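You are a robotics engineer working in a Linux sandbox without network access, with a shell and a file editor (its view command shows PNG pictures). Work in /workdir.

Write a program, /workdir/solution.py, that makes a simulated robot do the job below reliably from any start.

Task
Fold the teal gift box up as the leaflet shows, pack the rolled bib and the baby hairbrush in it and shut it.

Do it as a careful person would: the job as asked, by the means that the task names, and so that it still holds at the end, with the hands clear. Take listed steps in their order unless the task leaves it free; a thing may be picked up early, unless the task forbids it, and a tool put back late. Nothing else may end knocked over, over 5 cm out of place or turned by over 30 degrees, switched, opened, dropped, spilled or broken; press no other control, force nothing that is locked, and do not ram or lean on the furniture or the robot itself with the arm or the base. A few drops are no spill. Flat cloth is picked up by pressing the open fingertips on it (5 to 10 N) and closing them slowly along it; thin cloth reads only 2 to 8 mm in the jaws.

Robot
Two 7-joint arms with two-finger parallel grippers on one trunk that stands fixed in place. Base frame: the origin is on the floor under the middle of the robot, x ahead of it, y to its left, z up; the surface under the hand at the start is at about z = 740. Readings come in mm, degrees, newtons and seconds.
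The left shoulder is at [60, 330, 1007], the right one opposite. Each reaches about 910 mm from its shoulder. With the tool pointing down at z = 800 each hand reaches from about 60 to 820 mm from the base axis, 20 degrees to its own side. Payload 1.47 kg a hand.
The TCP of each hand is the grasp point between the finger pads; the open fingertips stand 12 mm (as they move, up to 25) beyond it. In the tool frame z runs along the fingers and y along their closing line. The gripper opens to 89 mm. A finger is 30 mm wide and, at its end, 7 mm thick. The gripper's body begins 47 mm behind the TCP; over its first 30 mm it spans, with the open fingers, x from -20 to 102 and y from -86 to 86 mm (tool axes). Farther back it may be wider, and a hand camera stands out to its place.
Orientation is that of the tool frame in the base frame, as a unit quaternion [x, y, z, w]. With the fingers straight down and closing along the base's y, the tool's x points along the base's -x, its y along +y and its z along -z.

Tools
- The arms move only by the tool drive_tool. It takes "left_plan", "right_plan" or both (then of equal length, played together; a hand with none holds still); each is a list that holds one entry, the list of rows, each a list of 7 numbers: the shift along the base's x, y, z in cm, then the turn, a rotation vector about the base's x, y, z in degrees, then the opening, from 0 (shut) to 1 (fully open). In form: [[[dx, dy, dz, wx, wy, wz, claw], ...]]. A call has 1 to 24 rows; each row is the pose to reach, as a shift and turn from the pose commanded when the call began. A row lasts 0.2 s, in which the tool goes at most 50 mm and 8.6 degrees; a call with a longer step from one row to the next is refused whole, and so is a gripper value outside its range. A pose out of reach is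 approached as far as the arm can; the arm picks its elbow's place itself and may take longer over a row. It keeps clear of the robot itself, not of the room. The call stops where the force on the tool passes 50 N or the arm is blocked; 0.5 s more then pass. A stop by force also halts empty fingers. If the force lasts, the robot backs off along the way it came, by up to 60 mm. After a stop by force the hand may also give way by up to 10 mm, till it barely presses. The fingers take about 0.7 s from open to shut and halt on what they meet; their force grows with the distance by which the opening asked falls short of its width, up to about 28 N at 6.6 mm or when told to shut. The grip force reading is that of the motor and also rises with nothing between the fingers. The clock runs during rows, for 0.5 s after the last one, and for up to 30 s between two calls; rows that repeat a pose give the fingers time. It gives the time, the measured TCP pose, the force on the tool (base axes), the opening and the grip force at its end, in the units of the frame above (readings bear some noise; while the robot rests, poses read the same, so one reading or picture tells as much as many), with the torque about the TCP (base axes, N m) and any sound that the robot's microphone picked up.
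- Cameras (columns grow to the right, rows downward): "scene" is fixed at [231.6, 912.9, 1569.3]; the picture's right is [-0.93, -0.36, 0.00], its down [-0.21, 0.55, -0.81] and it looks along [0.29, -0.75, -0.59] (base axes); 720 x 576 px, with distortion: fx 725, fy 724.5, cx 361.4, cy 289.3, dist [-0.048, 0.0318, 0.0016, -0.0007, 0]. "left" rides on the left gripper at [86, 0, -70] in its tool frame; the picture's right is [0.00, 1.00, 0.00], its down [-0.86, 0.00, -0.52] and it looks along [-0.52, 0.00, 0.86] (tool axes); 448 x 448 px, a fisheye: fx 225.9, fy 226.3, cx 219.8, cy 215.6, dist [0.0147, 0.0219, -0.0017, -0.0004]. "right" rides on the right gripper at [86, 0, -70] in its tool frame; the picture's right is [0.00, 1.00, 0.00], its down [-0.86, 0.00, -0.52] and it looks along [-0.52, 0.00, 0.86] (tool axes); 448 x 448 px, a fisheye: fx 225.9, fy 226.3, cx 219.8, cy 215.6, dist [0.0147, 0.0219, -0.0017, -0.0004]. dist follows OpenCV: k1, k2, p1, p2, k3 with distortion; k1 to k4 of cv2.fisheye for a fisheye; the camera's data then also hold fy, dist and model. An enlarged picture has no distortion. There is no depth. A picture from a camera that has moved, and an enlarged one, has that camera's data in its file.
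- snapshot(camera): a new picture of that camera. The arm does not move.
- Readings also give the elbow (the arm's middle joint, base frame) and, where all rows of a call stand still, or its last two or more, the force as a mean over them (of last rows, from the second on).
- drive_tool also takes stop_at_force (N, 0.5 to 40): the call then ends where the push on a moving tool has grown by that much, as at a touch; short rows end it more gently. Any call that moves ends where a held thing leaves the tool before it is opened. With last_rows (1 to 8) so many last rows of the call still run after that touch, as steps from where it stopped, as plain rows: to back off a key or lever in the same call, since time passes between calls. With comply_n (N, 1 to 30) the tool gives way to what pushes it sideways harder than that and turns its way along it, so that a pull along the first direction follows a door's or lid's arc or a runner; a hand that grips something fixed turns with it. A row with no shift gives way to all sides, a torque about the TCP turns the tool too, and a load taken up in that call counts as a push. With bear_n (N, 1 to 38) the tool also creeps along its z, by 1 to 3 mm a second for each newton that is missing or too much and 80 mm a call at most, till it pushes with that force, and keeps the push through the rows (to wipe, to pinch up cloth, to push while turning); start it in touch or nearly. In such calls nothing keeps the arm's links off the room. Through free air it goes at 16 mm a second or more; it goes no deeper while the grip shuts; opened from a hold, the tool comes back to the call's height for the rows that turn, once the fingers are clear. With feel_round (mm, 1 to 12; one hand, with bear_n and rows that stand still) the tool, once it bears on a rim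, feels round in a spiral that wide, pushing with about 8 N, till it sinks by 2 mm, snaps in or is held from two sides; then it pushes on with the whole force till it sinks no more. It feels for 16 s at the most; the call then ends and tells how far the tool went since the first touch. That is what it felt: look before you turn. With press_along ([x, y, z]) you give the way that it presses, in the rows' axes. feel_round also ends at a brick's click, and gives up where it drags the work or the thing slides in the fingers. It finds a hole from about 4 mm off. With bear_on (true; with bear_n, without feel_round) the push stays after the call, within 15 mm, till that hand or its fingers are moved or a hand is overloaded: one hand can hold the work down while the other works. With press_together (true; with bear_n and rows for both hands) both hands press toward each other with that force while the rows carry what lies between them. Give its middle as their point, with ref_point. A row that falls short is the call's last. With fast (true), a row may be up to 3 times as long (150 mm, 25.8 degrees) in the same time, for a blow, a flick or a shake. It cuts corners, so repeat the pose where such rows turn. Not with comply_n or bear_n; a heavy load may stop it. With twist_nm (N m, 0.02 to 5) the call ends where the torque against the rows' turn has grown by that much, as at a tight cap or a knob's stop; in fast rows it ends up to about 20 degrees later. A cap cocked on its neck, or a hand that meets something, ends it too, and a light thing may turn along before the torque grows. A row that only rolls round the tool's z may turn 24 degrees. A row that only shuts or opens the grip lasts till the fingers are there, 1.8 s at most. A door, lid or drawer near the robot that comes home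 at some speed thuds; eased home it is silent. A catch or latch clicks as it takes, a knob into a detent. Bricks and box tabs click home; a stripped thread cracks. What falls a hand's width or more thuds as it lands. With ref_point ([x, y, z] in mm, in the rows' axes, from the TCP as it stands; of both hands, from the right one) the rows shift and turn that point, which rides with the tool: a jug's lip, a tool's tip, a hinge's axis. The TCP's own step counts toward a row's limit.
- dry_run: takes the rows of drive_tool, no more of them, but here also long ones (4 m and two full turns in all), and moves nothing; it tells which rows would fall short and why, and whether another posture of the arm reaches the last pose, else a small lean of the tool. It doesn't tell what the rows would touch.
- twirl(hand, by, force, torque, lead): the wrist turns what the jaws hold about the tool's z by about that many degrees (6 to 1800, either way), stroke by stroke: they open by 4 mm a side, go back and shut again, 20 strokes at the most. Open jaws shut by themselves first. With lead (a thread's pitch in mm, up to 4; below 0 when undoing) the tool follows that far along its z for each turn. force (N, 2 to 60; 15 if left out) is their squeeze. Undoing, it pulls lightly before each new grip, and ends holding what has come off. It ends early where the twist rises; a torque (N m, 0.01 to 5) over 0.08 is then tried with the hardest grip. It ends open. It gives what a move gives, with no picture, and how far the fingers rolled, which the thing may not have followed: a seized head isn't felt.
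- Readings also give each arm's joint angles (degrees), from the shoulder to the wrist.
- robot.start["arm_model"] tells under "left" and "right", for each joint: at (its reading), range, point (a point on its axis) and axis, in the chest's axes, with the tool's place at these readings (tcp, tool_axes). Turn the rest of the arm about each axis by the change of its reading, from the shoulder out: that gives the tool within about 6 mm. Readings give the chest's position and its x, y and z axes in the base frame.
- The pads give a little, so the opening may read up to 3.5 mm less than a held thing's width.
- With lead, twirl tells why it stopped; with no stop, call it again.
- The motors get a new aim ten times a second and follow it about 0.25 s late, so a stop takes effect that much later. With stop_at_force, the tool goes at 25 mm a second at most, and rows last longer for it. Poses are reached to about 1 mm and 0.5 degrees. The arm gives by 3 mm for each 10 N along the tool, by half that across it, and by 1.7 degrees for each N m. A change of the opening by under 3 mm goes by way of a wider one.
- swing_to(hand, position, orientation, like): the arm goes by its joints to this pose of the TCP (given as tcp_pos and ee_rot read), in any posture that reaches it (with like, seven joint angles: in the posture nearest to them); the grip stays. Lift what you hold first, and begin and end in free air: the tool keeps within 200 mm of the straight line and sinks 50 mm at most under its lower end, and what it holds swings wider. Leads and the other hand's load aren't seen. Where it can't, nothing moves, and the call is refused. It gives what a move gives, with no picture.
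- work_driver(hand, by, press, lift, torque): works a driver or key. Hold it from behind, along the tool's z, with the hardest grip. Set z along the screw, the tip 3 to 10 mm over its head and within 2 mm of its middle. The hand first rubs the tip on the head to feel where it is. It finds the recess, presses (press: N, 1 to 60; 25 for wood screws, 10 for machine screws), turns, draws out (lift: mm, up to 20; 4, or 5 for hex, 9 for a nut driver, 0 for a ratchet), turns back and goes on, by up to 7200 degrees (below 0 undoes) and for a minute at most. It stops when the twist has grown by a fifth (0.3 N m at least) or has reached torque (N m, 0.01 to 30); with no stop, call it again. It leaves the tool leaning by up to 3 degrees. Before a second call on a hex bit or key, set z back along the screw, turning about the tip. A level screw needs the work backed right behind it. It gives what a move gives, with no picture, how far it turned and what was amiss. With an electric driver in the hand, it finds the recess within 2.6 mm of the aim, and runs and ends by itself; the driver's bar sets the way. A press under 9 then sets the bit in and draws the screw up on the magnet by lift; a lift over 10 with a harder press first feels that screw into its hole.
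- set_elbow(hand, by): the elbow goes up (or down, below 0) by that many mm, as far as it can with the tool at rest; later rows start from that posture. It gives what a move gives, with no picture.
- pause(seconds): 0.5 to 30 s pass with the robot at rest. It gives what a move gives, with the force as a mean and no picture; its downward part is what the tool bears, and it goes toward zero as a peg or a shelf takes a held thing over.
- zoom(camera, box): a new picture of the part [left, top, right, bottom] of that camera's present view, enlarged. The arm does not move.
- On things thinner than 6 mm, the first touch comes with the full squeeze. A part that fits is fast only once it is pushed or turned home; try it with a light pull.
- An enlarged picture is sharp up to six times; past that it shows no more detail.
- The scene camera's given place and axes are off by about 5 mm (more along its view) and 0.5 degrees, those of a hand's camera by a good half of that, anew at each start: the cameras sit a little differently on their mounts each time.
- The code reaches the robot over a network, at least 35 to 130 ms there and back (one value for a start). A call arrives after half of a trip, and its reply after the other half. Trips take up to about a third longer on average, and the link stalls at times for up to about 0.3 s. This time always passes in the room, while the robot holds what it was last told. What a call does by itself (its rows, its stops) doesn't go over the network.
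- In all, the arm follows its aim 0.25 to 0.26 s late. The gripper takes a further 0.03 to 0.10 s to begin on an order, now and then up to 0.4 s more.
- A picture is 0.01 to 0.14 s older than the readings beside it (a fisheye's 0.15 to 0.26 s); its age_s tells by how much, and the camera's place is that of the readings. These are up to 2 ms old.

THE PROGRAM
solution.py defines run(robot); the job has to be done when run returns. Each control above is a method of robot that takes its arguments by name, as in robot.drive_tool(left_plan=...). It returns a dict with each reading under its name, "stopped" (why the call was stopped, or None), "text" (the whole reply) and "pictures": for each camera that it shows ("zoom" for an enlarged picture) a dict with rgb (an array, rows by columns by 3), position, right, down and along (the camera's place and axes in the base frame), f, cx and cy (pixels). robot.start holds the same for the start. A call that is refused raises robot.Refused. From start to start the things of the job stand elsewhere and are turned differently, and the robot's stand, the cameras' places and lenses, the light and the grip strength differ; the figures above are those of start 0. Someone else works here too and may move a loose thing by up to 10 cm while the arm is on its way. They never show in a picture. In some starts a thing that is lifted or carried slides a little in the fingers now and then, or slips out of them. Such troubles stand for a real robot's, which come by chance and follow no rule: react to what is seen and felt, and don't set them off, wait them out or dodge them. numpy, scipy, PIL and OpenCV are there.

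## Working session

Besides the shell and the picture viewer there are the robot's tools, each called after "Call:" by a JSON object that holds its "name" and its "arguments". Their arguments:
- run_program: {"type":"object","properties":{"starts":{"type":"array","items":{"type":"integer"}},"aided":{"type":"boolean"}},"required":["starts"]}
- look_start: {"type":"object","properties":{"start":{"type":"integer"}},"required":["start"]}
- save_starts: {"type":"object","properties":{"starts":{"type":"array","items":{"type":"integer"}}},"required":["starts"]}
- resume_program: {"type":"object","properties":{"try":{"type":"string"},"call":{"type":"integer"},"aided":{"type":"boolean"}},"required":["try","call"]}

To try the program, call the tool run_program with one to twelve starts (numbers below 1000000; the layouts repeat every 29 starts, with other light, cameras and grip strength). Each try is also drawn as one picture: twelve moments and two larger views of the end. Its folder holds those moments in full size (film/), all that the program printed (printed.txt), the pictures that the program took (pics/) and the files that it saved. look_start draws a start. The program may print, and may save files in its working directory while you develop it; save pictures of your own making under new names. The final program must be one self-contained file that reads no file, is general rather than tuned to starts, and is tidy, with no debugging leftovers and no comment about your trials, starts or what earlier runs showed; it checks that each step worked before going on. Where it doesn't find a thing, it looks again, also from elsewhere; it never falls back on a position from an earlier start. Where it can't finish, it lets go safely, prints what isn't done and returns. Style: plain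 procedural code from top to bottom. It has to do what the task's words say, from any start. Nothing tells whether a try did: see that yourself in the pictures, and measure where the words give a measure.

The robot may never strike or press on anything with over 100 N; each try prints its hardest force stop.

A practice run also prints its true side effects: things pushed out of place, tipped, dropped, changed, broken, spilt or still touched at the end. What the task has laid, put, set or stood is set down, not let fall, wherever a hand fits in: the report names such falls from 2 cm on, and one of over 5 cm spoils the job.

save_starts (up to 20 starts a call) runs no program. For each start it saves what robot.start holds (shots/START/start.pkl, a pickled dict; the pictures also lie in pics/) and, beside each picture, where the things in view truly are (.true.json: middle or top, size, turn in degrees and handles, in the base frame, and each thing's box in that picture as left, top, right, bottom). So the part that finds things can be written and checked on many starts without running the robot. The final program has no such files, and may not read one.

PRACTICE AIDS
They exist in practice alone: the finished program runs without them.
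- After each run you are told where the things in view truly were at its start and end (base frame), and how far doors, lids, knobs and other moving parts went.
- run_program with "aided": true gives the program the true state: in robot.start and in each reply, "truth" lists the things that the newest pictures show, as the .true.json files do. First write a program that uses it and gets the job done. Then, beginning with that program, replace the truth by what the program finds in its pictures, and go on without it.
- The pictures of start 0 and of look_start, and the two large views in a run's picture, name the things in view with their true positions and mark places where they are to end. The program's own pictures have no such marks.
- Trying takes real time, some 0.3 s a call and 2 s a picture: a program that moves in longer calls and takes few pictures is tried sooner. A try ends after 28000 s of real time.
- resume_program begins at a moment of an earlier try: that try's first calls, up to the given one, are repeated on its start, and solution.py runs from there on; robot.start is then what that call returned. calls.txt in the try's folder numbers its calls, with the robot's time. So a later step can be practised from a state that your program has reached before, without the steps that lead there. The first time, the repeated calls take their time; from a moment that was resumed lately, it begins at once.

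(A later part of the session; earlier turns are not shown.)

```bash
cd /workdir && cat src/p4.py; cat src/hook.py
```

```text
# ---------------------------------------------------------------- folding

def edge_at(angle, length):
    """Where a panel's lower outer corner is, out from its hinge and above the table."""
    return vec(length * cos(angle) + 1.5 * sin(angle), 1.5 + length * sin(angle) - 1.5 * cos(angle))


def lift_edge(hand, at, out, length, torque, end, springy=16, push=16):
    """Start a flat panel's fold: a finger pushes on its cut edge toward the hinge and climbs,
    so that friction takes the edge along. at(out, up) gives the finger's pose."""
    holder, touch, trim = S.pin.hand, length + 6, 0

    def leaning(n):
        return {hand: loaded(hand, at(touch - trim, 0), Z * 2 + out * n), holder: pinning(-out * n * .7)}

    move({hand: [at(touch + 9, 90), at(touch + 9, 3)]}, free=True)
    for _ in range(3):
        move({hand: [at(touch + 7, 1), at(touch + 6, 0), loaded(hand, at(touch + 5, 0), Z * 2),
                     loaded(hand, at(touch + 2, 0), Z * 2 + out), leaning(2)[hand]], holder: pinning()})
        move(leaning(push * .6), step=2, hold=2)
        trim += np.clip((push * .6 - force(hand) @ out) / 1.4, -4, 4)
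        move(leaning(push), step=2, hold=2)
        reached = 0
        for angles in ([0, 1, 2, 4, 6, 9, 12, 16, 20, 25, 30], np.linspace(30, end, 5)[1:]):
            paths = {hand: [], holder: []}
            for angle in angles:
                slant = angle - np.degrees(np.arcsin(torque * min(1, angle / springy) / push / length))
                load = push * (out * cos(slant) + Z * sin(slant))
                u, z = edge_at(angle, length)
                paths[hand].append(loaded(hand, at(u + 6 - trim - sin(angle), z), load))
                paths[holder].append(pinning(-out * (load @ out) * .7))
            move(paths, hold=2)
            if force(hand) @ load / push < 4:
                break
            reached = angles[-1]
        move({hand: [at(touch - trim + 8, z - 5), at(touch - trim + 16, 4)], holder: pinning()},
             step=15, free=True)
        if reached:
            return


def fold_panel(name, y, length, torque, end, dwell, enough):
    """Crease a panel that lies flat by bending it to end, so that it springs back to enough."""
    hand, out = other(S.pin.hand), PANELS[name].outward
    hinge = vec(PANELS[name].hinge[0], y, 0)

    def at(u, z):
        if name == "flap":
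            return pose(hinge + out * (u + 9) + Z * z, -Z, out)
        return finger(hinge + out * u + Z * z, outward(hand), 20)

    def pushing(angle):
        u, z = edge_at(angle, np.interp(angle, [80, 110], [length, length - 11]))
        load = out / max(z, 35) if angle < 60 else (out * sin(angle) - Z * cos(angle)) / np.hypot(u, z)
        return loaded(hand, at(u + np.interp(angle, [60, 85], [12, 6]),
                               max(3, z - np.interp(angle, [60, 85, 110], [14, 11, 0]))), load * torque)

    if S.folds.get(name, 0) < 14:
        lift_edge(hand, at, out, length, torque, 48)
    else:
        move({hand: [at(length + 22, 90), at(length + 22, 4)]}, free=True)
    move({hand: [pushing(angle) for angle in (15, 22, 30, 37, 44, 52, 60)]}, hold=2)
    move({hand: [pushing(angle) for angle in (*range(70, end - 5, 10), end - 4, end)]}, hold=2)
    wait(dwell)
    clear = max(24, edge_at(end * .45, length)[0] + 14)
    move({hand: [pushing(angle) for angle in range(end - 20, min(90, end - 45), -15)]
          + [at(clear, 47), at(clear, 100)]}, free=True)
    inspect(name)
    if S.folds[name] < enough:
        raise Hitch(f"the {name} stays at only {S.folds[name]:.0f} degrees")


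def fold_side(sx):
    pin(S.L, (0, 6, 3))
    fold_panel(END[sx] + " side", -6, 53, 170, 148, 7, 70)


def fold_wing(sx):
    pin(S.F, (0, 200, 3), 22)
    fold_panel(END[sx] + " wing", 215, 45, 150, 162, 3, 80)


def fold_flap():
    """The flap is creased only lightly: its spring against the front wall keeps the lid shut."""
    pin(S.F, (0, 200, 3), 22)
    fold_panel("flap", 272.5, 45, 200, 102, 3, 42)


def sweep_ear(hand, sx, start, end, dwell):
    """Turn an ear of a standing side inward with a finger, from the angle start to end."""
    out = outward(hand)

    def at(angle, clearance=0, up=0):
        along, behind = out * cos(angle) - X * sx * sin(angle), out * sin(angle) + X * sx * cos(angle)
        radius = np.interp(angle, [20, 45, 90, 145], [49, 44, 41, 36])
        half_finger = max(15 * abs(behind[1]) + 6 * abs(behind[0]), 7 * abs(behind[1]) + 13 * abs(behind[0]))
        return finger(X * sx * 98 + out * 73.4 + along * radius + behind * (1.5 + half_finger + clearance)
                      + Z * (up + np.interp(angle, [-20, 45, 90], [4, 10, 12])), out, 20)

    move({hand: [at(start, 14, 70), at(start, 14)]}, free=True)
    angles = (-20, -10, 0, 10, 20, 30, 45, 60, 75, 90, 105, 120, 135, 148, (148 + end) / 2, end)
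    move({hand: [at(angle) for angle in angles if angle >= start]}, hold=1)
    wait(dwell)
    move({hand: [at(angle) for angle in (150, 130, 110, 90, 70)] + [at(65, up=70)]}, free=True)


def fold_ear(sx, wall):
    hand = S.F if wall == "front" else S.L
    name = f"{END[sx]} {wall} ear"
    pin(other(hand), (0, 6 if wall == "front" else -6, 3))
    sweep_ear(hand, sx, -20, 148, 2)
    S.folds[name] = 80
    inspect(name)
    if S.folds[name] < 45 or S.folds[END[sx] + " side"] < 68:
        raise Hitch(f"the {name} still stands out")
    S.folds[name] = 80


def curl_inner_wall():
    """Crease the top of the front wall while that still lies flat; standing, it has no room for it."""
    pin(S.L, (0, 35, 3))
    hand, torque = S.F, 225

    def at(u, z):
        return pose((0, -85.5 - u, z), -Z, -Y)

    def chain(wall, top, length=50):
        bend = wall + top - min(top / 2, 20)
        return (53 * vec(cos(wall), sin(wall)) + 7 * vec(cos(bend), sin(bend)) + edge_at(wall + top, length))

    def on_edge(wall, top):
        u, z = chain(wall, top)
        return loaded(hand, at(u + 6, max(2, z - 14)), -Y * torque / max(z, 35) * min(1, top / 30))

    def on_face(wall, top):
        u, z = chain(wall, top, 36)
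        return loaded(hand, at(u + 6, z), -(Y * sin(wall + top) + Z * cos(wall + top)) * torque / 43)

    if S.folds.get("wall top", 0) < 12:
        lift_edge(hand, lambda u, z: at(u + 56.5, z), -Y, 53.5, torque, 42, 28, 14)
    else:
        move({hand: [at(132, 90), at(132, 4)]}, free=True)
    move({hand: [on_edge(0, 12), on_edge(2, 22), on_edge(6, 32), on_edge(10, 42)], S.L: pinning(Y * 3)},
         step=6, hold=1)
    move({hand: [on_edge(10, 55), on_edge(10, 68), on_face(10, 80)]}, step=6, hold=1)
    move({hand: [on_face(8, 95), on_face(5, 110), on_face(0, 125)], S.L: pinning()}, step=6, hold=1)
    move({hand: [on_face(0, top) for top in (140, 155, 165)]}, step=6, hold=1)
    wait(6)
    move({hand: [on_face(0, top) for top in (145, 125, 105, 85)] + [at(85, 50), at(85, 95)]}, free=True)
    S.folds["inner wall"] = 6
    inspect("wall top")
    if S.folds["wall top"] < 70:
        raise Hitch("the inner wall does not stand up")


def straighten_side(sx):
    def at(x, z):
        return pose((sx * (x + 15), -50, z), -Z, X)

    move({S.F: [pose((0, -120, 100), -Z, X), at(118, 90), at(118, 38), at(104, 38)]}, free=True)
    move({S.F: at(96.5, 38)}, step=3, hold=2)
    move({S.F: [at(118, 38), at(118, 90)]}, free=True)


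def astride(y, z, opening, tilt):
    """The open front hand with its outer fingertip at y, z."""
    return pose(vec(0, y, z) + opening / 2 * vec(0, cos(tilt), sin(tilt)), lean(-Y, tilt), X, opening)


def stand_front_up():
    """Lift the front wall by the inner wall, then push it upright with the outer finger."""
    def holding(angle, opening, up=0):
        along = lean(Y, angle / 2)
        return pose(vec(0, -76.5 - 53 * cos(angle), 1.5 + 53 * sin(angle)) - along * (32 + up), along, X, opening)

    def pushing(angle, opening=88):
        tilt = np.interp(angle, [20, 60], [15, 30])
        radius, drop = np.interp(angle, [15, 60], [53, 42]), np.interp(angle, [15, 60], [11, 0])
        y = -76.5 - radius * cos(angle) - 1.5 * sin(angle) + drop * tan(tilt) / 2
        return loaded(S.F, astride(y, 1.5 + radius * sin(angle) - drop, opening, tilt),
                      -4 * (Y * sin(angle) + Z * cos(angle)))

    travel({S.F: pose((0, -130, 170), -Z, X)})
    start = min(55, S.folds.get("front wall", 0) - 15)
    if start < 10:
        for sx in END:
            straighten_side(sx)
        move({S.F: [holding(0, 50, 50), holding(0, 50)]})
        move({S.F: holding(0, 0)}, hold=4)
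        move({S.F: [holding(angle, 0) for angle in (4, 10, 18, 26, 34, 40)]}, hold=3)
        move({S.F: [holding(30, 0), holding(20, 0)]})
        move({S.F: astride(-155, 40, 88, 5)}, step=8)
        move({S.F: astride(-138, 4, 88, 15)}, step=10)
    else:
        move({S.F: [lifted(pushing(start), 70), pushing(start)]}, step=20)
    move({S.F: [pushing(angle) for angle in (15, 22, 30, 38, 46, 54, 62, 68, 74) if angle > start]},
         step=8, hold=1)
    move({S.F: [pushing(78, opening) for opening in (75, 60, 48)]}, step=8, hold=2)


def roll_inner_wall():
    """Turn the inner wall down with the inner finger and pinch it flat; True if that worked.
    Its tabs scrape over the floor, so the hand pulls as well, and rocks to ease the friction."""
    for stage in ((-85, 36, 46, 25), (-84, 32, 44, 21), (-83, 27, 42, 16), (-81, 21, 37, 9), (-80, 14, 31, 0)):
        move({S.F: loaded(S.F, astride(*stage), Z * 4)}, step=4, turn_step=3, hold=1)
        if np.linalg.norm(force(S.F)) > 30:
            return False
    move({S.F: astride(-82, 6, 30, -2)}, step=4, hold=1)
    move({S.F: S.aim[S.F]._replace(opening=0)}, hold=3)
    for tilt in (-2, 7) * 5:
        pinch = astride(-78, 6, max(9, width(S.F) - 4), tilt)._replace(opening=0)
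        move({S.F: loaded(S.F, pinch, Y * 18 - Z * 3), S.L: pinning(Z * 6 - Y * 12)},
             step=5, turn_step=3, hold=2)
        if width(S.F) < 12:
            break
    move({S.F: astride(-78, 6, width(S.F), 0)._replace(opening=0), S.L: pinning()}, step=5, hold=2)
    return width(S.F) < 12


def lock_front():
    """Stand the front wall up and roll the inner wall over the ears till its tabs click into the slots."""
    pin(S.L, (0, 35, 3))
    stand_front_up()
    flat = roll_inner_wall()
    move({S.F: lifted(S.aim[S.F], 2)._replace(opening=45)}, hold=2)
    move({S.F: lifted(S.aim[S.F], 75)}, free=True)
    if flat and S.clicks < 2:
        seat = finger((0, -75, 56), -Y, 0)
        travel({S.F: lifted(seat, 25)})
        move({S.F: [seat, loaded(S.F, seat, Z * 15)]}, step=5, hold=3)
        move({S.F: [seat, lifted(seat, 25)]}, step=15, free=True)
    S.folds.update({"front wall": 90, "wall top": 85, "inner wall": 95 if flat else 40})
    inspect("front wall")
    if not (flat and S.clicks and S.folds["front wall"] > 62):
        raise Hitch("the tabs did not click into their slots")
    S.folds.update({name: 89.5 for name in S.folds if "side" in name or "front" in name})
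    S.locked = True


# ---------------------------------------------------------------- packing and shutting

def packed(name):
    """Whether a thing lies flat in the box, clear of where the wings and the flap come down."""
    half_length, half_width = {"bib": (65, 23), "brush": (67, 18)}[name]
    outline = to_box(placed(rim(half_length, half_width, 0, squareness=.5), S.things[name][None], 1)[0])
    return np.all(abs(outline[:, :2] - (0, 2)) < (81, 56))


def pack(name, y):
    unpin()
    see_box(overview())
    if not packed(name):
        hover_over(name)
        bring_near(name)
        carry(name, vec(*to_base((0, y, 0))[:2], S.place[2]), 3)
    if not packed(name):
        raise Hitch(f"the {name} does not lie well in the box")


def brace_front():
    pin(S.F, (0, -61.5, 56), 18)


def pushing_lid(angle, deeper=0):
    """A finger on the lid's outside, with the lid at this angle from upright."""
    tilt, radius = np.interp(angle, [30, 66], [25, 0]), np.interp(angle, [0, 40], [95, 52])
    normal, lid = Y * cos(angle) + Z * sin(angle), Z * cos(angle) - Y * sin(angle)
    if angle >= 0:
        spot = vec(0, 76.5, 54.5) + lid * radius
    elif angle >= -25:
        spot = vec(0, 76.5, 1.5) + lid * np.interp(angle, [-25, 0], [174, 53 + radius])
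    else:
        spot = vec(0, 76.5, 1.5) + lid * 196 + lean(Y, tilt) * 22
    tip = spot + normal * (1.5 - deeper) + (Y * cos(tilt) - Z * sin(tilt)) * 15
    return loaded(S.L, pose(tip, lean(Y, tilt), Y), normal * 200 / radius * (angle > 0))


def push_lid(*angles, step):
    move({S.L: [pushing_lid(angle) for angle in angles]}, step=step, hold=1)
    if np.linalg.norm(force(S.L)) > 20:
        raise Hitch("the lid is jammed")


def stand_lid_up():
    """Get behind the leaning lid and push it upright, and the back wall with it."""
    angles = [angle for angle in range(-80, 1, 10) if angle > S.folds["back wall"] - 112]
    behind = pushing_lid(angles[0])
    travel({S.L: behind._replace(at=behind.at + box_axes(S.place) @ Y * 35)})
    push_lid(*angles, step=20)


def haul_lid():
    """Lift the lid off the table by a wing, which creases the back wall's foot."""
    def holding(angle, opening, up=0):
        along = lean(Y, 22 - .7 * angle)
        lid, inward = Y * cos(angle) + Z * sin(angle), Z * cos(angle) - Y * sin(angle)
        return pose(vec(-91, 76.5, 1.5) + lid * 140 + inward * 20 - along * up, along, Y, opening)

    move({S.L: [holding(0, 45, 80), holding(0, 45)]})
    move({S.L: holding(0, 0)}, hold=4)
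    if width(S.L) < 1.5:
        raise Hitch("the wing is not between the fingers")
    move({S.L: [holding(angle, 0) for angle in np.linspace(0, 62, 12)[1:]]}, hold=2)
    wait(4)
    move({S.L: holding(62, 45)}, hold=2)
    move({S.L: [holding(62, 45, 50), finger((0, 250, 230), Y)]}, free=True)
    S.folds["back wall"] = 18
    see_box([look(S.L)], "back wall")
    if S.folds["back wall"] < 9:
        raise Hitch("the lid fell back onto the table")


def raise_back():
    """Turn the back ears well in and fold the back wall up against them. Let go, it leans back."""
    brace_front()
    if S.folds.get("back wall", 0) < 9:
        for sx in END:
            sweep_ear(S.L, sx, 60, 164, 3)
            S.folds[END[sx] + " back ear"] = 95
        haul_lid()
    stand_lid_up()
    wait(3)
    move({S.L: [pushing_lid(angle) for angle in range(-10, -61, -10)]
          + [finger((0, 320, 80), Y), finger((0, 300, 230), Y)]}, step=25, free=True)
    S.folds["back wall"] = 38
    inspect("back wall", "lid")
    if S.folds["back wall"] < 22:
        raise Hitch("the back wall has not taken its crease")


def lid_gap():
    """Look by how many degrees the lid falls short of being shut."""
    unpin()
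    views = overview()
    states = [{"back wall": wall, "lid": lid, "flap": np.interp(wall + lid, [145, 155, 180], [60, 112, 88])}
              for wall in (*range(30, 81, 10), 89) for lid in (*range(0, 81, 10), 85, 91)]
    S.folds.update(min(states, key=lambda state: misfit(views, state) - (state["back wall"] + state["lid"]) / 4))
    return 180 - S.folds["back wall"] - S.folds["lid"]


def tuck_lid():
    """One hand pushes the lid over while the other backs the box and tucks the flap in."""
    def tucking(y, z, tilt=15):
        return pose(vec(0, y, z) - (Y * cos(tilt) + Z * sin(tilt)) * 15, lean(-Y, tilt), -Y)

    brace_front()
    stand_lid_up()
    push_lid(10, 20, 30, 40, step=20)
    brace, S.pin = S.pin.pose, None
    move({S.F: [brace, lifted(brace, 6), tucking(-88, 70, 25), tucking(-84, 45, 25), tucking(-79, 35, 25)]},
         step=20)
    push_lid(46, 52, 58, 62, 66, step=8)
    move({S.F: [tucking(-105, 60, 20), tucking(-102, 76)]}, step=20)
    for y, z in ((-90, 73), (-82, 70), (-74, 68), (-64, 67)):
        move({S.F: loaded(S.F, tucking(y, z), -Y * 3)}, step=4, hold=1)
    for angle in (70, 74, 78):
        push_lid(angle, step=2)
    move({S.F: tucking(-110, 75)})


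def shut_lid():
    if lid_gap() > 25:
        tuck_lid()
    else:
        see_box([look(hand) for hand in HANDS])
        travel({S.L: lifted(pushing_lid(66), 25)})
    push_lid(82, 86, 90, step=2)
    wait(5)
    move({S.L: [pushing_lid(90, -6), pushing_lid(90, -60)]}, step=8, free=True)
    wait(3)
    if lid_gap() > 7:
        raise Hitch("the lid stands open")


# ---------------------------------------------------------------- the job

def back_off():
    """Put down what is held, let go of the card and lift both hands clear."""
    if S.pin and pins(S.pin.hand) and force(S.pin.hand)[2] > 8:
        move({S.pin.hand: S.pin.pose}, step=8)
    S.pin = None
    if S.held and width(S.held.hand) < .5 * GRIPS[S.held.name][1]:
        S.things[S.held.name][:2] = measured(S.held.hand).at[:2]
        S.held = None
    if S.held:
        hand, origin = S.held.hand, S.held.origin
        move({hand: lifted(S.aim[hand], origin.at[2] + CARRY - S.aim[hand].at[2])})
        set_down(origin)
    for hand in HANDS:
        if S.aim[hand].opening < width(hand) - 1.5:
            move({hand: measured(hand)._replace(opening=width(hand) + 16)}, hold=3)
    for hand in sorted(HANDS, key=lambda hand: -measured(hand).at[2]):
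        up = lifted(measured(hand), max(0, S.table + 250 - measured(hand).at[2]))
        aside = np.clip(200 - up.at[1] * SIDEWAYS[hand], 0, 90) * SIDEWAYS[hand]
        move({hand: [up, up._replace(at=up.at + Y * aside)]}, step=25, free=True)


def attempt(what, step, arguments):
    for _ in range(4):
        try:
            step(*arguments)
            return True
        except (Hitch, S.robot.Refused) as hitch:
            print(f"Could not {what}: {hitch}")
        for _ in range(3):
            try:
                back_off()
                break
            except (Hitch, S.robot.Refused) as hitch:
                print(f"While backing off: {hitch}")
    return False


STEPS = [
    ("find the blank, the bib and the hairbrush", survey),
    ("bring the blank and the things within reach", arrange),
    ("fold the far side up", fold_side, 1),
    ("fold the near side up", fold_side, -1),
    ("turn the far front ear in", fold_ear, 1, "front"),
    ("turn the near front ear in", fold_ear, -1, "front"),
    ("turn the far back ear in", fold_ear, 1, "back"),
    ("turn the near back ear in", fold_ear, -1, "back"),
    ("crease the top of the front wall", curl_inner_wall),
    ("fold the front wall up and lock it", lock_front),
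    ("fold the lid's flap", fold_flap),
    ("fold the lid's far wing", fold_wing, 1),
    ("fold the lid's near wing", fold_wing, -1),
    ("fold the back wall up", raise_back),
    ("pack the bib", pack, "bib", 28),
    ("pack the hairbrush", pack, "brush", -26),
    ("shut the lid", shut_lid)]


def run(robot):
    begin(robot)
    for number, (what, step, *arguments) in enumerate(STEPS):
        if not attempt(what, step, arguments):
            print("Not done: " + "; ".join(entry[0] for entry in STEPS[number:]))
            return
    print("The box is folded, packed and shut.")

import builtins, pickle, sys, traceback, base64
np.set_printoptions(precision=1, suppress=True, linewidth=200)
def vlog(*a):
    with open('verbose.txt','a') as f: builtins.print(*a,file=f)
def log(*a):
    vlog(*a)
    with open('log.txt','a') as f: builtins.print(*a,file=f)
def print(*a): log('#',*a)
TR={}
def truth():
    for t in S.last.get('truth',[]) or []: TR[t['name'].replace('teal gift box ','')]=t
    return TR
def short(k): return k if k=='lid' else ''.join(w[0] for w in k.split())
def tname(k):
    n,f=('left','right') if S.side>0 else ('right','left')
    return k.replace('near',n).replace('far',f).replace('wing','lid wing').replace('flap','lid flap')
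def tstate():
    T=truth();b=T.get('teal gift box')
    if not b: return ''
    return '|box %.0f %.0f %.0f y%.1f t%.0f '%(*to_box(b['centre']),(b['yaw']-S.place[2]+90)%180-90,b['tilt'])+' '.join('%s=%.0f'%(short(k),T[tname(k)]['now']) for k in PANELS if tname(k) in T and abs(T[tname(k)].get('now',0))>1.5)
_drive=drive
def drive(rows,options):
    try: return _drive(rows,options)
    finally:
        for l in S.last['text'].split('\n'):
            if 'reach' in l: log('   !',l[:5],l[-110:])
            elif 'hear' in l: log('   !',l[:130])
            elif ('stopped' in l and 'as was asked' not in l): (vlog if 'left the tool' in l else log)('   !',l[:130])
        if 'blocked' in S.last['text']: vlog(S.last['text'])
        f=sys._getframe(2)
        if f.f_code.co_name in('travel','push_lid'): f=f.f_back
        s='%s:%d t%.0f'%(f.f_code.co_name,f.f_lineno,S.last['time_s'])
        for h in (S.F,S.L):
            s+='|%s %.1f %.1f %.1f F %.0f %.0f %.0f'%('F' if h==S.F else 'L',*fingertip(h),*force(h))+(' w%.1f'%width(h) if width(h)>1 else '')
        if S.held:
            t=truth().get({'bib':'rolled bib','brush':'baby hairbrush'}[S.held.name])
            if t: s+='|held %.0f %.0f %.0f t%.0f g%.0f'%(*to_box(t['centre']),t['tilt'],S.last[S.held.hand+'_grip_force'])
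        vlog(s,tstate())
def look(hand):
    r=S.robot.snapshot(camera=hand);S.last['truth']=r.get('truth',[]);truth()
    S.npic=getattr(S,'npic',0)+1
    return make_view(hand,r['pictures'][hand],S.last)
_fit=fit_box
def fit_box(views,loose=(),calibrate=False):
    n=_fit(views,loose,calibrate);T=truth();b=T.get('teal gift box')
    f=sys._getframe(1)
    while f.f_code.co_name in('see_box','inspect','overview'): f=f.f_back
    s='  see(%s) t%.0f %s n%d mis %s'%(f.f_code.co_name,S.last['time_s'],S.place,n,' '.join('%.0f/%.0f'%tuple(mismatch(v,S.folds)[::2]) for v in views))
    if b: s+=' err %.1f %.1f y%.1f'%(*-to_box(b['centre'])[:2],-((b['yaw']-S.place[2]+90)%180-90))
    log(s,' '.join('%s=%.0f'%(short(k),S.folds[k])+('/%.0f'%T[tname(k)]['now'] if tname(k) in T else '') for k in loose))
    return n
_ft=find_thing
def find_thing(name,views,near=None):
    p,sc=_ft(name,views,near);t=truth().get({'bib':'rolled bib','brush':'baby hairbrush'}[name])
    log('  find',name,p,'%.2f'%sc,*([] if t is None or p is None else ['err',p[:2]-t['centre'][:2],'%.0f'%((p[2]-t['yaw']+90)%180-90)]))
    return p,sc
_lg=lid_gap
def lid_gap():
    g=_lg();log('  lid gap',g,S.folds['back wall'],S.folds['lid'],tstate());return g
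_cp=choose_place
def choose_place():
    r=_cp();log('  choose',*r,'edge',S.edge[0],S.edge[1].round(3),len(S.clutter));return r
_att=attempt
def attempt(what,step,arguments):
    n=[e[0] for e in STEPS].index(what)
    st={k:v for k,v in vars(S).items() if k not in('robot','last')};st['start']={k:S.robot.start[k] for k in('arm_model','chest axes','chest position')}
    st['aim']={h:tuple(p) for h,p in S.aim.items()}
    if S.pin: st['pin']=SimpleNamespace(**{**vars(S.pin),'pose':tuple(S.pin.pose)})
    pickle.dump((S.last['time_s'],st,TR),open('state%d.pkl'%n,'wb'))
    log('==',n,what,'t%.1f'%S.last['time_s'],tstate())
    try: return _att(what,step,arguments)
    except Exception: log(traceback.format_exc());return False
def resume(robot,blob,first,last=99):
    t,st,tr=pickle.loads(base64.b64decode(blob));TR.update(tr)
    S.locked=False;S.robot,S.last=robot,robot.start;robot.start.update(st.pop('start'));vars(S).update(st)
    S.aim={h:Pose(*p) for h,p in S.aim.items()}
    if S.pin: S.pin.pose=Pose(*S.pin.pose)
    for what,step,*a in STEPS[first:last]:
        if not attempt(what,step,a): break
    log('== end',tstate())
_run=run
def run(robot):
    _run(robot);log('== end t%.0f'%S.last['time_s'],tstate())
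```

Call:
{"name": "run_program", "arguments": {"starts": [4,5,8,1], "aided": true}}

```text
start 4: the program ran to its end; ended at 486 s after 266 calls; force stops 0; side effects: none; picture: runs/057_start4/film.png
truly, at the start (base frame, mm): teal gift box middle [600.0, -15.0, 741.0], turned -15.0 degrees; rolled bib middle [565.0, 309.0, 753.0], turned -150.0 degrees; teal gift box inside top [600.0, -14.0, 743.0], turned -15.0 degrees; baby hairbrush middle [537.0, -326.0, 752.0], turned 98.0 degrees; teal gift box inner wall middle [557.0, -172.0, 741.0], turned to -0.0 degrees (shut 90.0, open 0.0); teal gift box wall top middle [564.0, -144.0, 741.0], turned to -0.0 degrees (shut 90.0, open 0.0); teal gift box left front ear middle [454.0, -81.0, 741.0], turned to -0.0 degrees (shut 90.0, open 0.0); teal gift box front wall middle [572.0, -115.0, 741.0], turned to -0.0 degrees (shut 90.0, open 0.0); teal gift box left back ear middle [509.0, 116.0, 741.0], turned to 0.0 degrees (shut 90.0, open 0.0); thumb nut middle [525.0, -460.0, 748.0], turned 90.0 degrees; teal gift box left side middle [481.0, 18.0, 741.0], turned to 0.0 degrees (shut 90.0, open 0.0); teal gift box left lid wing middle [546.0, 212.0, 741.0], turned to 0.0 degrees (shut 90.0, open 0.0); thumb nut middle [525.0, -522.0, 748.0], turned 90.0 degrees; teal gift box right front ear middle [691.0, -147.0, 741.0], turned to -0.0 degrees (shut 90.0, open 0.0); teal gift box back wall middle [627.0, 84.0, 741.0], turned to -0.0 degrees (shut 90.0, open 0.0); teal gift box lid middle [654.0, 179.0, 741.0], turned to 0.0 degrees (shut 90.0, open 0.0)
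truly, at the end (base frame, mm): teal gift box middle [567.0, -4.0, 741.0], turned -7.0 degrees; rolled bib middle [568.0, 407.0, 753.0], turned -179.0 degrees; teal gift box inside top [567.0, -3.0, 743.0], turned -7.0 degrees; baby hairbrush middle [537.0, -326.0, 752.0], turned 98.0 degrees; teal gift box inner wall middle [557.0, -89.0, 796.0], turned to 86.9 degrees (shut 90.0, open 0.0); teal gift box wall top middle [554.0, -114.0, 787.0], turned to 28.8 degrees (shut 90.0, open 0.0); teal gift box front wall middle [556.0, -97.0, 762.0], turned to 51.6 degrees (shut 90.0, open 0.0); teal gift box left back ear middle [507.0, 81.0, 770.0], turned to 81.2 degrees (shut 90.0, open 0.0); teal gift box right front ear middle [627.0, -88.0, 770.0], turned to 83.8 degrees (shut 90.0, open 0.0); teal gift box right back ear middle [645.0, 65.0, 770.0], turned to 80.9 degrees (shut 90.0, open 0.0); teal gift box left front ear middle [489.0, -72.0, 770.0], turned to 83.8 degrees (shut 90.0, open 0.0); teal gift box back wall middle [579.0, 98.0, 741.0], turned to 0.0 degrees (shut 90.0, open 0.0); teal gift box lid middle [590.0, 196.0, 742.0], turned to -0.0 degrees (shut 90.0, open 0.0); teal gift box right side middle [665.0, -16.0, 768.0], turned to 85.6 degrees (shut 90.0, open 0.0); teal gift box left side middle [469.0, 7.0, 768.0], turned to 85.6 degrees (shut 90.0, open 0.0); teal gift box left lid wing middle [479.0, 212.0, 742.0], turned to 0.0 degrees (shut 90.0, open 0.0)
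truly, parts that move: teal gift box inner wall turns from 90 (shut) to 0 (open) degrees: -0 at the start, -0 to 149.9 on the way, 86.9 at the end; teal gift box wall top turns from 90 (shut) to 0 (open) degrees: -0 at the start, -0.1 to 58.8 on the way, 28.8 at the end; teal gift box left front ear turns from 90 (shut) to 0 (open) degrees: -0 at the start, -17.6 to 144.8 on the way, 83.8 at the end; teal gift box front wall turns from 90 (shut) to 0 (open) degrees: -0 at the start, -0.1 to 90.6 on the way, 51.6 at the end; teal gift box left back ear turns from 90 (shut) to 0 (open) degrees: 0 at the start, -17.6 to 143.9 on the way, 81.2 at the end; teal gift box left side turns from 90 (shut) to 0 (open) degrees: 0 at the start, 0 to 142.6 on the way, 85.6 at the end; teal gift box left lid wing turns from 90 (shut) to 0 (open) degrees: 0 at the start, 0 to 0.1 on the way, 0 at the end; teal gift box right front ear turns from 90 (shut) to 0 (open) degrees: -0 at the start, -12.9 to 142.7 on the way, 83.8 at the end

start 5: the program ran to its end; ended at 896 s after 560 calls; force stops 0; side effects: none; picture: runs/057_start5/film.png
truly, at the start (base frame, mm): teal gift box middle [625.0, -52.0, 741.0], turned 22.0 degrees; rolled bib middle [850.0, 233.0, 753.0], turned 38.0 degrees; teal gift box inside top [624.0, -51.0, 743.0], turned 22.0 degrees; baby hairbrush middle [832.0, -454.0, 752.0], turned -1.0 degrees; thumb nut middle [575.0, -634.0, 748.0], turned 90.0 degrees; thumb nut middle [575.0, -572.0, 748.0], turned 90.0 degrees; thumb nut middle [575.0, -696.0, 748.0], turned 90.0 degrees; thumb nut middle [575.0, -510.0, 748.0], turned 90.0 degrees; guide rail middle [538.0, -930.0, 748.0], turned -90.0 degrees
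truly, at the end (base frame, mm): teal gift box middle [576.0, -160.0, 741.0], turned 2.0 degrees; rolled bib middle [580.0, -131.0, 756.0], turned 2.0 degrees; teal gift box inside top [576.0, -159.0, 743.0], turned 2.0 degrees; baby hairbrush middle [570.0, -186.0, 755.0], turned 0.0 degrees; teal gift box lid flap middle [573.0, -49.0, 932.0], turned to 57.6 degrees (shut 90.0, open 0.0); teal gift box lid middle [572.0, -37.0, 847.0], turned to 44.4 degrees (shut 90.0, open 0.0); teal gift box right lid wing middle [664.0, -55.0, 852.0], turned to 92.5 degrees (shut 90.0, open 0.0); teal gift box left lid wing middle [481.0, -60.0, 852.0], turned to 90.8 degrees (shut 90.0, open 0.0); teal gift box wall top middle [578.0, -234.0, 795.0], turned to 85.8 degrees (shut 90.0, open 0.0); teal gift box inner wall middle [578.0, -230.0, 769.0], turned to 93.4 degrees (shut 90.0, open 0.0); teal gift box front wall middle [578.0, -237.0, 768.0], turned to 89.5 degrees (shut 90.0, open 0.0); teal gift box back wall middle [573.0, -64.0, 759.0], turned to 40.7 degrees (shut 90.0, open 0.0); teal gift box right side middle [673.0, -157.0, 768.0], turned to 89.0 degrees (shut 90.0, open 0.0); teal gift box left side middle [479.0, -163.0, 768.0], turned to 89.0 degrees (shut 90.0, open 0.0); teal gift box right back ear middle [641.0, -87.0, 769.0], turned to 94.1 degrees (shut 90.0, open 0.0); teal gift box left back ear middle [506.0, -91.0, 769.0], turned to 93.8 degrees (shut 90.0, open 0.0)
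truly, parts that move: teal gift box lid flap turns from 90 (shut) to 0 (open) degrees: 0 at the start, -0.1 to 102.2 on the way, 57.6 at the end; teal gift box left front ear turns from 90 (shut) to 0 (open) degrees: -0 at the start, -20 to 140.7 on the way, 89.6 at the end; teal gift box lid turns from 90 (shut) to 0 (open) degrees: -0 at the start, -4.7 to 79.4 on the way, 44.4 at the end; teal gift box left lid wing turns from 90 (shut) to 0 (open) degrees: 0 at the start, -1 to 158.9 on the way, 90.8 at the end; teal gift box left side turns from 90 (shut) to 0 (open) degrees: 0 at the start, -1 to 143.4 on the way, 89 at the end; teal gift box right lid wing turns from 90 (shut) to 0 (open) degrees: 0 at the start, 0 to 161.8 on the way, 92.5 at the end; teal gift box wall top turns from 90 (shut) to 0 (open) degrees: -0 at the start, -0.1 to 148.1 on the way, 85.8 at the end; teal gift box front wall turns from 90 (shut) to 0 (open) degrees: -0 at the start, -0 to 90.5 on the way, 89.5 at the end

start 8: the program ran to its end; ended at 697 s after 392 calls; force stops 0; side effects: none; picture: runs/057_start8/film.png
truly, at the start (base frame, mm): teal gift box middle [615.0, 3.0, 741.0], turned 30.0 degrees; rolled bib middle [571.0, 394.0, 753.0], turned -66.0 degrees; teal gift box inside top [614.0, 4.0, 743.0], turned 30.0 degrees; baby hairbrush middle [564.0, -323.0, 752.0], turned 150.0 degrees; teal gift box left lid wing middle [415.0, 123.0, 741.0], turned to 0.0 degrees (shut 90.0, open 0.0); teal gift box lid flap middle [467.0, 258.0, 741.0], turned to 0.0 degrees (shut 90.0, open 0.0); teal gift box lid middle [514.0, 177.0, 741.0], turned to -0.0 degrees (shut 90.0, open 0.0); teal gift box left back ear middle [457.0, 30.0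, 741.0], turned to 0.0 degrees (shut 90.0, open 0.0); teal gift box back wall middle [563.0, 92.0, 741.0], turned to -0.0 degrees (shut 90.0, open 0.0); teal gift box right lid wing middle [609.0, 236.0, 741.0], turned to 0.0 degrees (shut 90.0, open 0.0); teal gift box left front ear middle [560.0, -148.0, 741.0], turned to -0.0 degrees (shut 90.0, open 0.0); teal gift box left side middle [508.0, -59.0, 741.0], turned to 0.0 degrees (shut 90.0, open 0.0); teal gift box right back ear middle [670.0, 153.0, 741.0], turned to 0.0 degrees (shut 90.0, open 0.0); teal gift box front wall middle [667.0, -86.0, 741.0], turned to -0.0 degrees (shut 90.0, open 0.0); teal gift box wall top middle [682.0, -112.0, 741.0], turned to -0.0 degrees (shut 90.0, open 0.0); teal gift box inner wall middle [696.0, -138.0, 741.0], turned to -0.0 degrees (shut 90.0, open 0.0)
truly, at the end (base frame, mm): teal gift box middle [563.0, -41.0, 741.0], turned 2.0 degrees; rolled bib middle [566.0, -12.0, 756.0], turned 1.0 degrees; teal gift box inside top [563.0, -39.0, 743.0], turned 2.0 degrees; baby hairbrush middle [564.0, -323.0, 752.0], turned 150.0 degrees; teal gift box lid flap middle [554.0, 191.0, 882.0], turned to 55.4 degrees (shut 90.0, open 0.0); teal gift box left lid wing middle [465.0, 122.0, 835.0], turned to 90.6 degrees (shut 90.0, open 0.0); teal gift box lid middle [556.0, 135.0, 817.0], turned to 0.1 degrees (shut 90.0, open 0.0); teal gift box right lid wing middle [647.0, 130.0, 835.0], turned to 93.1 degrees (shut 90.0, open 0.0); teal gift box wall top middle [566.0, -114.0, 794.0], turned to 92.3 degrees (shut 90.0, open 0.0); teal gift box front wall middle [567.0, -118.0, 768.0], turned to 89.5 degrees (shut 90.0, open 0.0); teal gift box inner wall middle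 [566.0, -110.0, 768.0], turned to 86.9 degrees (shut 90.0, open 0.0); teal gift box right front ear middle [634.0, -111.0, 768.0], turned to 89.6 degrees (shut 90.0, open 0.0); teal gift box left side middle [467.0, -45.0, 768.0], turned to 89.5 degrees (shut 90.0, open 0.0); teal gift box back wall middle [559.0, 57.0, 758.0], turned to 36.9 degrees (shut 90.0, open 0.0); teal gift box left back ear middle [493.0, 27.0, 768.0], turned to 94.6 degrees (shut 90.0, open 0.0); teal gift box right back ear middle [628.0, 32.0, 768.0], turned to 95.4 degrees (shut 90.0, open 0.0)
truly, parts that move: teal gift box left lid wing turns from 90 (shut) to 0 (open) degrees: 0 at the start, 0 to 161.7 on the way, 90.6 at the end; teal gift box lid flap turns from 90 (shut) to 0 (open) degrees: 0 at the start, -0.1 to 100.2 on the way, 55.4 at the end; teal gift box lid turns from 90 (shut) to 0 (open) degrees: -0 at the start, -2.2 to 8.1 on the way, 0.1 at the end; teal gift box left back ear turns from 90 (shut) to 0 (open) degrees: 0 at the start, -19 to 163.1 on the way, 94.6 at the end; teal gift box back wall turns from 90 (shut) to 0 (open) degrees: -0 at the start, -0.7 to 84.6 on the way, 36.9 at the end; teal gift box right lid wing turns from 90 (shut) to 0 (open) degrees: 0 at the start, 0 to 162.1 on the way, 93.1 at the end; teal gift box left front ear turns from 90 (shut) to 0 (open) degrees: -0 at the start, -19 to 144.2 on the way, 89.6 at the end; teal gift box left side turns from 90 (shut) to 0 (open) degrees: 0 at the start, 0 to 143.1 on the way, 89.5 at the end

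start 1: the program ran to its end; ended at 546 s after 290 calls; force stops 0; side effects: none; picture: runs/057_start1/film.png
truly, at the start (base frame, mm): teal gift box middle [597.0, -26.0, 741.0], turned 25.0 degrees; rolled bib middle [760.0, 328.0, 753.0], turned -4.0 degrees; teal gift box inside top [597.0, -24.0, 743.0], turned 25.0 degrees; baby hairbrush middle [623.0, -350.0, 752.0], turned -131.0 degrees; teal gift box left side middle [485.0, -78.0, 741.0], turned to 0.0 degrees (shut 90.0, open 0.0); teal gift box left front ear middle [529.0, -171.0, 741.0], turned to -0.0 degrees (shut 90.0, open 0.0); teal gift box left back ear middle [443.0, 15.0, 741.0], turned to 0.0 degrees (shut 90.0, open 0.0); teal gift box front wall middle [641.0, -120.0, 741.0], turned to -0.0 degrees (shut 90.0, open 0.0); teal gift box wall top middle [653.0, -147.0, 741.0], turned to -0.0 degrees (shut 90.0, open 0.0); teal gift box inner wall middle [666.0, -174.0, 741.0], turned to -0.0 degrees (shut 90.0, open 0.0); teal gift box back wall middle [554.0, 68.0, 741.0], turned to -0.0 degrees (shut 90.0, open 0.0); teal gift box left lid wing middle [410.0, 113.0, 741.0], turned to 0.0 degrees (shut 90.0, open 0.0); thumb nut middle [475.0, -460.0, 748.0], turned 90.0 degrees; teal gift box lid middle [513.0, 157.0, 741.0], turned to 0.0 degrees (shut 90.0, open 0.0)
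truly, at the end (base frame, mm): teal gift box middle [572.0, -41.0, 741.0], turned 2.0 degrees; rolled bib middle [760.0, 328.0, 753.0], turned -4.0 degrees; teal gift box inside top [572.0, -40.0, 743.0], turned 2.0 degrees; baby hairbrush middle [623.0, -350.0, 752.0], turned -131.0 degrees; teal gift box lid flap middle [565.0, 190.0, 881.0], turned to 59.1 degrees (shut 90.0, open 0.0); teal gift box right lid wing middle [657.0, 128.0, 834.0], turned to 95.1 degrees (shut 90.0, open 0.0); teal gift box wall top middle [574.0, -115.0, 794.0], turned to 91.3 degrees (shut 90.0, open 0.0); thumb nut middle [475.0, -460.0, 748.0], turned 90.0 degrees; teal gift box lid middle [567.0, 135.0, 816.0], turned to 0.0 degrees (shut 90.0, open 0.0); teal gift box front wall middle [574.0, -118.0, 768.0], turned to 89.5 degrees (shut 90.0, open 0.0); teal gift box inner wall middle [574.0, -111.0, 768.0], turned to 87.9 degrees (shut 90.0, open 0.0); plain roller middle [630.0, -468.0, 760.0], turned -90.0 degrees; thumb nut middle [475.0, -522.0, 748.0], turned 90.0 degrees; teal gift box left side middle [475.0, -44.0, 768.0], turned to 89.4 degrees (shut 90.0, open 0.0); plain roller middle [630.0, -528.0, 760.0], turned -90.0 degrees; teal gift box left lid wing middle [475.0, 123.0, 834.0], turned to 91.1 degrees (shut 90.0, open 0.0)
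truly, parts that move: teal gift box left side turns from 90 (shut) to 0 (open) degrees: 0 at the start, 0 to 142.8 on the way, 89.4 at the end; teal gift box left front ear turns from 90 (shut) to 0 (open) degrees: -0 at the start, -18.3 to 144.2 on the way, 89.6 at the end; teal gift box left back ear turns from 90 (shut) to 0 (open) degrees: 0 at the start, -18.3 to 164.3 on the way, 95 at the end; teal gift box front wall turns from 90 (shut) to 0 (open) degrees: -0 at the start, -0.1 to 90.5 on the way, 89.5 at the end; teal gift box wall top turns from 90 (shut) to 0 (open) degrees: -0 at the start, -0.1 to 151.4 on the way, 91.3 at the end; teal gift box inner wall turns from 90 (shut) to 0 (open) degrees: -0 at the start, -0 to 107.9 on the way, 87.9 at the end; teal gift box back wall turns from 90 (shut) to 0 (open) degrees: -0 at the start, -0.5 to 85.1 on the way, 36.8 at the end; teal gift box left lid wing turns from 90 (shut) to 0 (open) degrees: 0 at the start, 0 to 159.9 on the way, 91.1 at the end
```

```bash
cd /workdir && cat lg.sh vb.sh && for s in 4 5 8 1; do echo "=== $s"; ./lg.sh 057_start$s | cut -c1-220; done
```

```text
#!/bin/bash
# lg.sh RUNGLOB : problems only
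for d in /workdir/runs/$1*; do echo "### $(basename $d)"; awk '/^==/{h=$0; if($2=="end")print; next} /^#|!|choose|Traceback|Error|lid gap/{ if($0~/heard: click, click/)next; if(h!=""){print substr(h,1,50); h=""} print }' $d/log.txt | sed -E 's/; the commanded pose is now the measured one//; s/the commanded pose is now the me.*//' | cut -c1-170; done
#!/bin/bash
# vb.sh RUN FROM TO : verbose lines between two times
awk -v a=$2 -v b=$3 '{if(match($0,/ t[0-9]+/)){t=substr($0,RSTART+2,RLENGTH-2)+0} if(t>=a&&t<=b&&$0!~/^(left|right|chest|time)/)print}' /workdir/runs/$1*/verbose.txt | sed -E 's/; the commanded pose.*//; s/[nf][fb]e=(7[89]|8[0-2]|89|90) ?//g' | cut -c1-${4:-170}
=== 4
### 057_start4
== 1 bring the blank and the things within reach t
  choose [550. -10.   0.] ['bib'] edge 432.0 0.0 992
# Could not bring the blank and the things within reach: a hand was stopped in row 1 (left hand): the held thing left the tool
  choose [550. -10.   0.] [] edge 432.0 0.0 992
  choose [567.9  -8.8  -5.8] [] edge 432.0 0.0 992
== 9 fold the front wall up and lock it t252.8 |bo
# Could not fold the front wall up and lock it: the tabs did not click into their slots
# Could not fold the front wall up and lock it: the tabs did not click into their slots
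# Could not fold the front wall up and lock it: the tabs did not click into their slots
# Could not fold the front wall up and lock it: the tabs did not click into their slots
# Not done: fold the front wall up and lock it; fold the lid's flap; fold the lid's far wing; fold the lid's near wing; fold the back wall up; pack the bib; pack the hair
== end t486 |box -1 1 1 y-0.7 t0 fw=52 wt=29 iw=87 ns=86 nfe=84 nbe=81 fs=86 ffe=84 fbe=81
=== 5
### 057_start5
== 1 bring the blank and the things within reach t
  choose [568. -60.   0.] [] edge 480.0 0.0 692
  choose [568. -60.   0.] [] edge 480.0 0.0 692
  choose [568. -60.   0.] [] edge 480.0 0.0 692
  choose [568. -60.   0.] [] edge 480.0 0.0 692
  choose [571.  -60.4   1.3] [] edge 480.0 0.0 692
# Could not bring the blank and the things within reach: the brush could not be made out
  choose [571.5 -60.6   1.3] [] edge 480.0 0.0 692
== 11 fold the lid's far wing t463.7 |box 0 -0 2 y
# Could not fold the lid's far wing: the far wing stays at only 15 degrees
# Could not fold the lid's far wing: the far wing stays at only 19 degrees
== 16 shut the lid t798.5 |box -1 0 1 y0.4 t0 fw=9
  lid gap 140 30 10 |box -1 0 1 y0.4 t0 fw=90 wt=86 iw=94 bw=34 f=57 ns=89 nfe=90 nbe=94 nw=91 fs=89 ffe=90 fbe=94 fw=93
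  lid gap 71 89 20 |box -2 -97 1 y-0.7 t0 fw=90 wt=86 iw=93 bw=41 lid=44 f=58 ns=89 nfe=90 nbe=94 nw=91 fs=89 ffe=90 fbe=94 fw=92
# Could not shut the lid: the lid stands open
  lid gap 71 89 20 |box -2 -97 1 y-0.7 t0 fw=90 wt=86 iw=93 bw=41 lid=44 f=58 ns=89 nfe=90 nbe=94 nw=91 fs=89 ffe=90 fbe=94 fw=92
# Could not shut the lid: the box does not look as it should
  lid gap 80 50 50 |box -2 -27 1 y1.2 t0 fw=90 wt=86 iw=93 bw=41 lid=44 f=58 ns=89 nfe=90 nbe=94 nw=91 fs=89 ffe=90 fbe=94 fw=92
   ! left  far as the arm can: row 6 (row 6: joint 1 at its end (1 is at the shoulder); short by 30.0 mm and 0.0 degrees)
# Could not shut the lid: an arm could not reach
  lid gap 80 50 50 |box -2 -27 1 y1.2 t0 fw=90 wt=86 iw=93 bw=41 lid=44 f=58 ns=89 nfe=90 nbe=94 nw=91 fs=89 ffe=90 fbe=94 fw=92
   ! left  far as the arm can: row 6 (row 6: joint 1 at its end (1 is at the shoulder); short by 31.0 mm and 0.0 degrees)
# Could not shut the lid: an arm could not reach
# Not done: shut the lid
== end t896 |box -2 -27 1 y1.2 t0 fw=90 wt=86 iw=93 bw=41 lid=44 f=58 ns=89 nfe=90 nbe=94 nw=91 fs=89 ffe=90 fbe=94 fw=92
=== 8
### 057_start8
== 1 bring the blank and the things within reach t
  choose [550. -40.   0.] [] edge 430.0 0.005 625
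  choose [550. -40.   0.] [] edge 430.0 0.005 625
  choose [550. -40.   0.] [] edge 430.0 0.005 625
  choose [561.2 -40.3   2.2] [] edge 430.0 0.005 625
== 15 pack the hairbrush t501.6 |box -0 -1 1 y-0.2
# Could not pack the hairbrush: the brush could not be made out
# Could not pack the hairbrush: the brush could not be made out
# Could not pack the hairbrush: the brush could not be made out
# Could not pack the hairbrush: the brush could not be made out
# Not done: pack the hairbrush; shut the lid
== end t697 |box -0 -1 1 y-0.2 t0 fw=90 wt=92 iw=87 bw=37 f=55 ns=90 nfe=90 nbe=95 nw=91 fs=90 ffe=90 fbe=95 fw=93
=== 1
### 057_start1
== 1 bring the blank and the things within reach t
  choose [562. -40.   0.] [] edge 382.0 -0.005 1385
  choose [562. -40.   0.] [] edge 382.0 -0.005 1385
  choose [562. -40.   0.] [] edge 382.0 -0.005 1385
  choose [569.  -40.    1.6] [] edge 382.0 -0.005 1385
== 14 pack the bib t488.4 |box 0 1 1 y-0.1 t0 fw=9
   ! left  ach, approached as far as the arm can: row 13 (row 13: the arm is stretched; short by 16.0 mm and 5.0 degrees)
# Could not pack the bib: an arm could not reach
   ! left  reach, approached as far as the arm can: row 1 (row 1: the arm is stretched; short by 20.0 mm and 0.0 degrees)
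# While backing off: an arm could not reach
   ! left  reach, approached as far as the arm can: row 1 (row 1: the arm is stretched; short by 18.0 mm and 0.0 degrees)
# While backing off: an arm could not reach
   ! left  reach, approached as far as the arm can: row 1 (row 1: the arm is stretched; short by 10.0 mm and 0.0 degrees)
# While backing off: an arm could not reach
   ! left  ach, approached as far as the arm can: row 13 (row 13: the arm is stretched; short by 14.0 mm and 5.0 degrees)
# Could not pack the bib: an arm could not reach
   ! left  reach, approached as far as the arm can: row 1 (row 1: the arm is stretched; short by 11.0 mm and 0.0 degrees)
# While backing off: an arm could not reach
   ! left  reach, approached as far as the arm can: row 1 (row 1: the arm is stretched; short by 13.0 mm and 0.0 degrees)
# While backing off: an arm could not reach
   ! left   reach, approached as far as the arm can: row 1 (row 1: the arm is stretched; short by 7.0 mm and 0.0 degrees)
# While backing off: an arm could not reach
   ! left  ach, approached as far as the arm can: row 13 (row 13: the arm is stretched; short by 18.0 mm and 6.0 degrees)
# Could not pack the bib: an arm could not reach
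   ! left  reach, approached as far as the arm can: row 1 (row 1: the arm is stretched; short by 19.0 mm and 0.0 degrees)
# While backing off: an arm could not reach
   ! left  reach, approached as far as the arm can: row 1 (row 1: the arm is stretched; short by 18.0 mm and 0.0 degrees)
# While backing off: an arm could not reach
   ! left  reach, approached as far as the arm can: row 1 (row 1: the arm is stretched; short by 13.0 mm and 0.0 degrees)
# While backing off: an arm could not reach
   ! left  ach, approached as far as the arm can: row 13 (row 13: the arm is stretched; short by 19.0 mm and 6.0 degrees)
# Could not pack the bib: an arm could not reach
   ! left  reach, approached as far as the arm can: row 1 (row 1: the arm is stretched; short by 18.0 mm and 0.0 degrees)
# While backing off: an arm could not reach
   ! left  reach, approached as far as the arm can: row 1 (row 1: the arm is stretched; short by 10.0 mm and 0.0 degrees)
# While backing off: an arm could not reach
   ! left  reach, approached as far as the arm can: row 2 (row 2: the arm is stretched; short by 15.0 mm and 0.0 degrees)
# While backing off: an arm could not reach
# Not done: pack the bib; pack the hairbrush; shut the lid
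== end t546 |box -1 0 1 y0.2 t0 fw=90 wt=91 iw=88 bw=37 f=59 ns=89 nfe=90 nbe=95 nw=91 fs=89 ffe=90 fbe=94 fw=95
```

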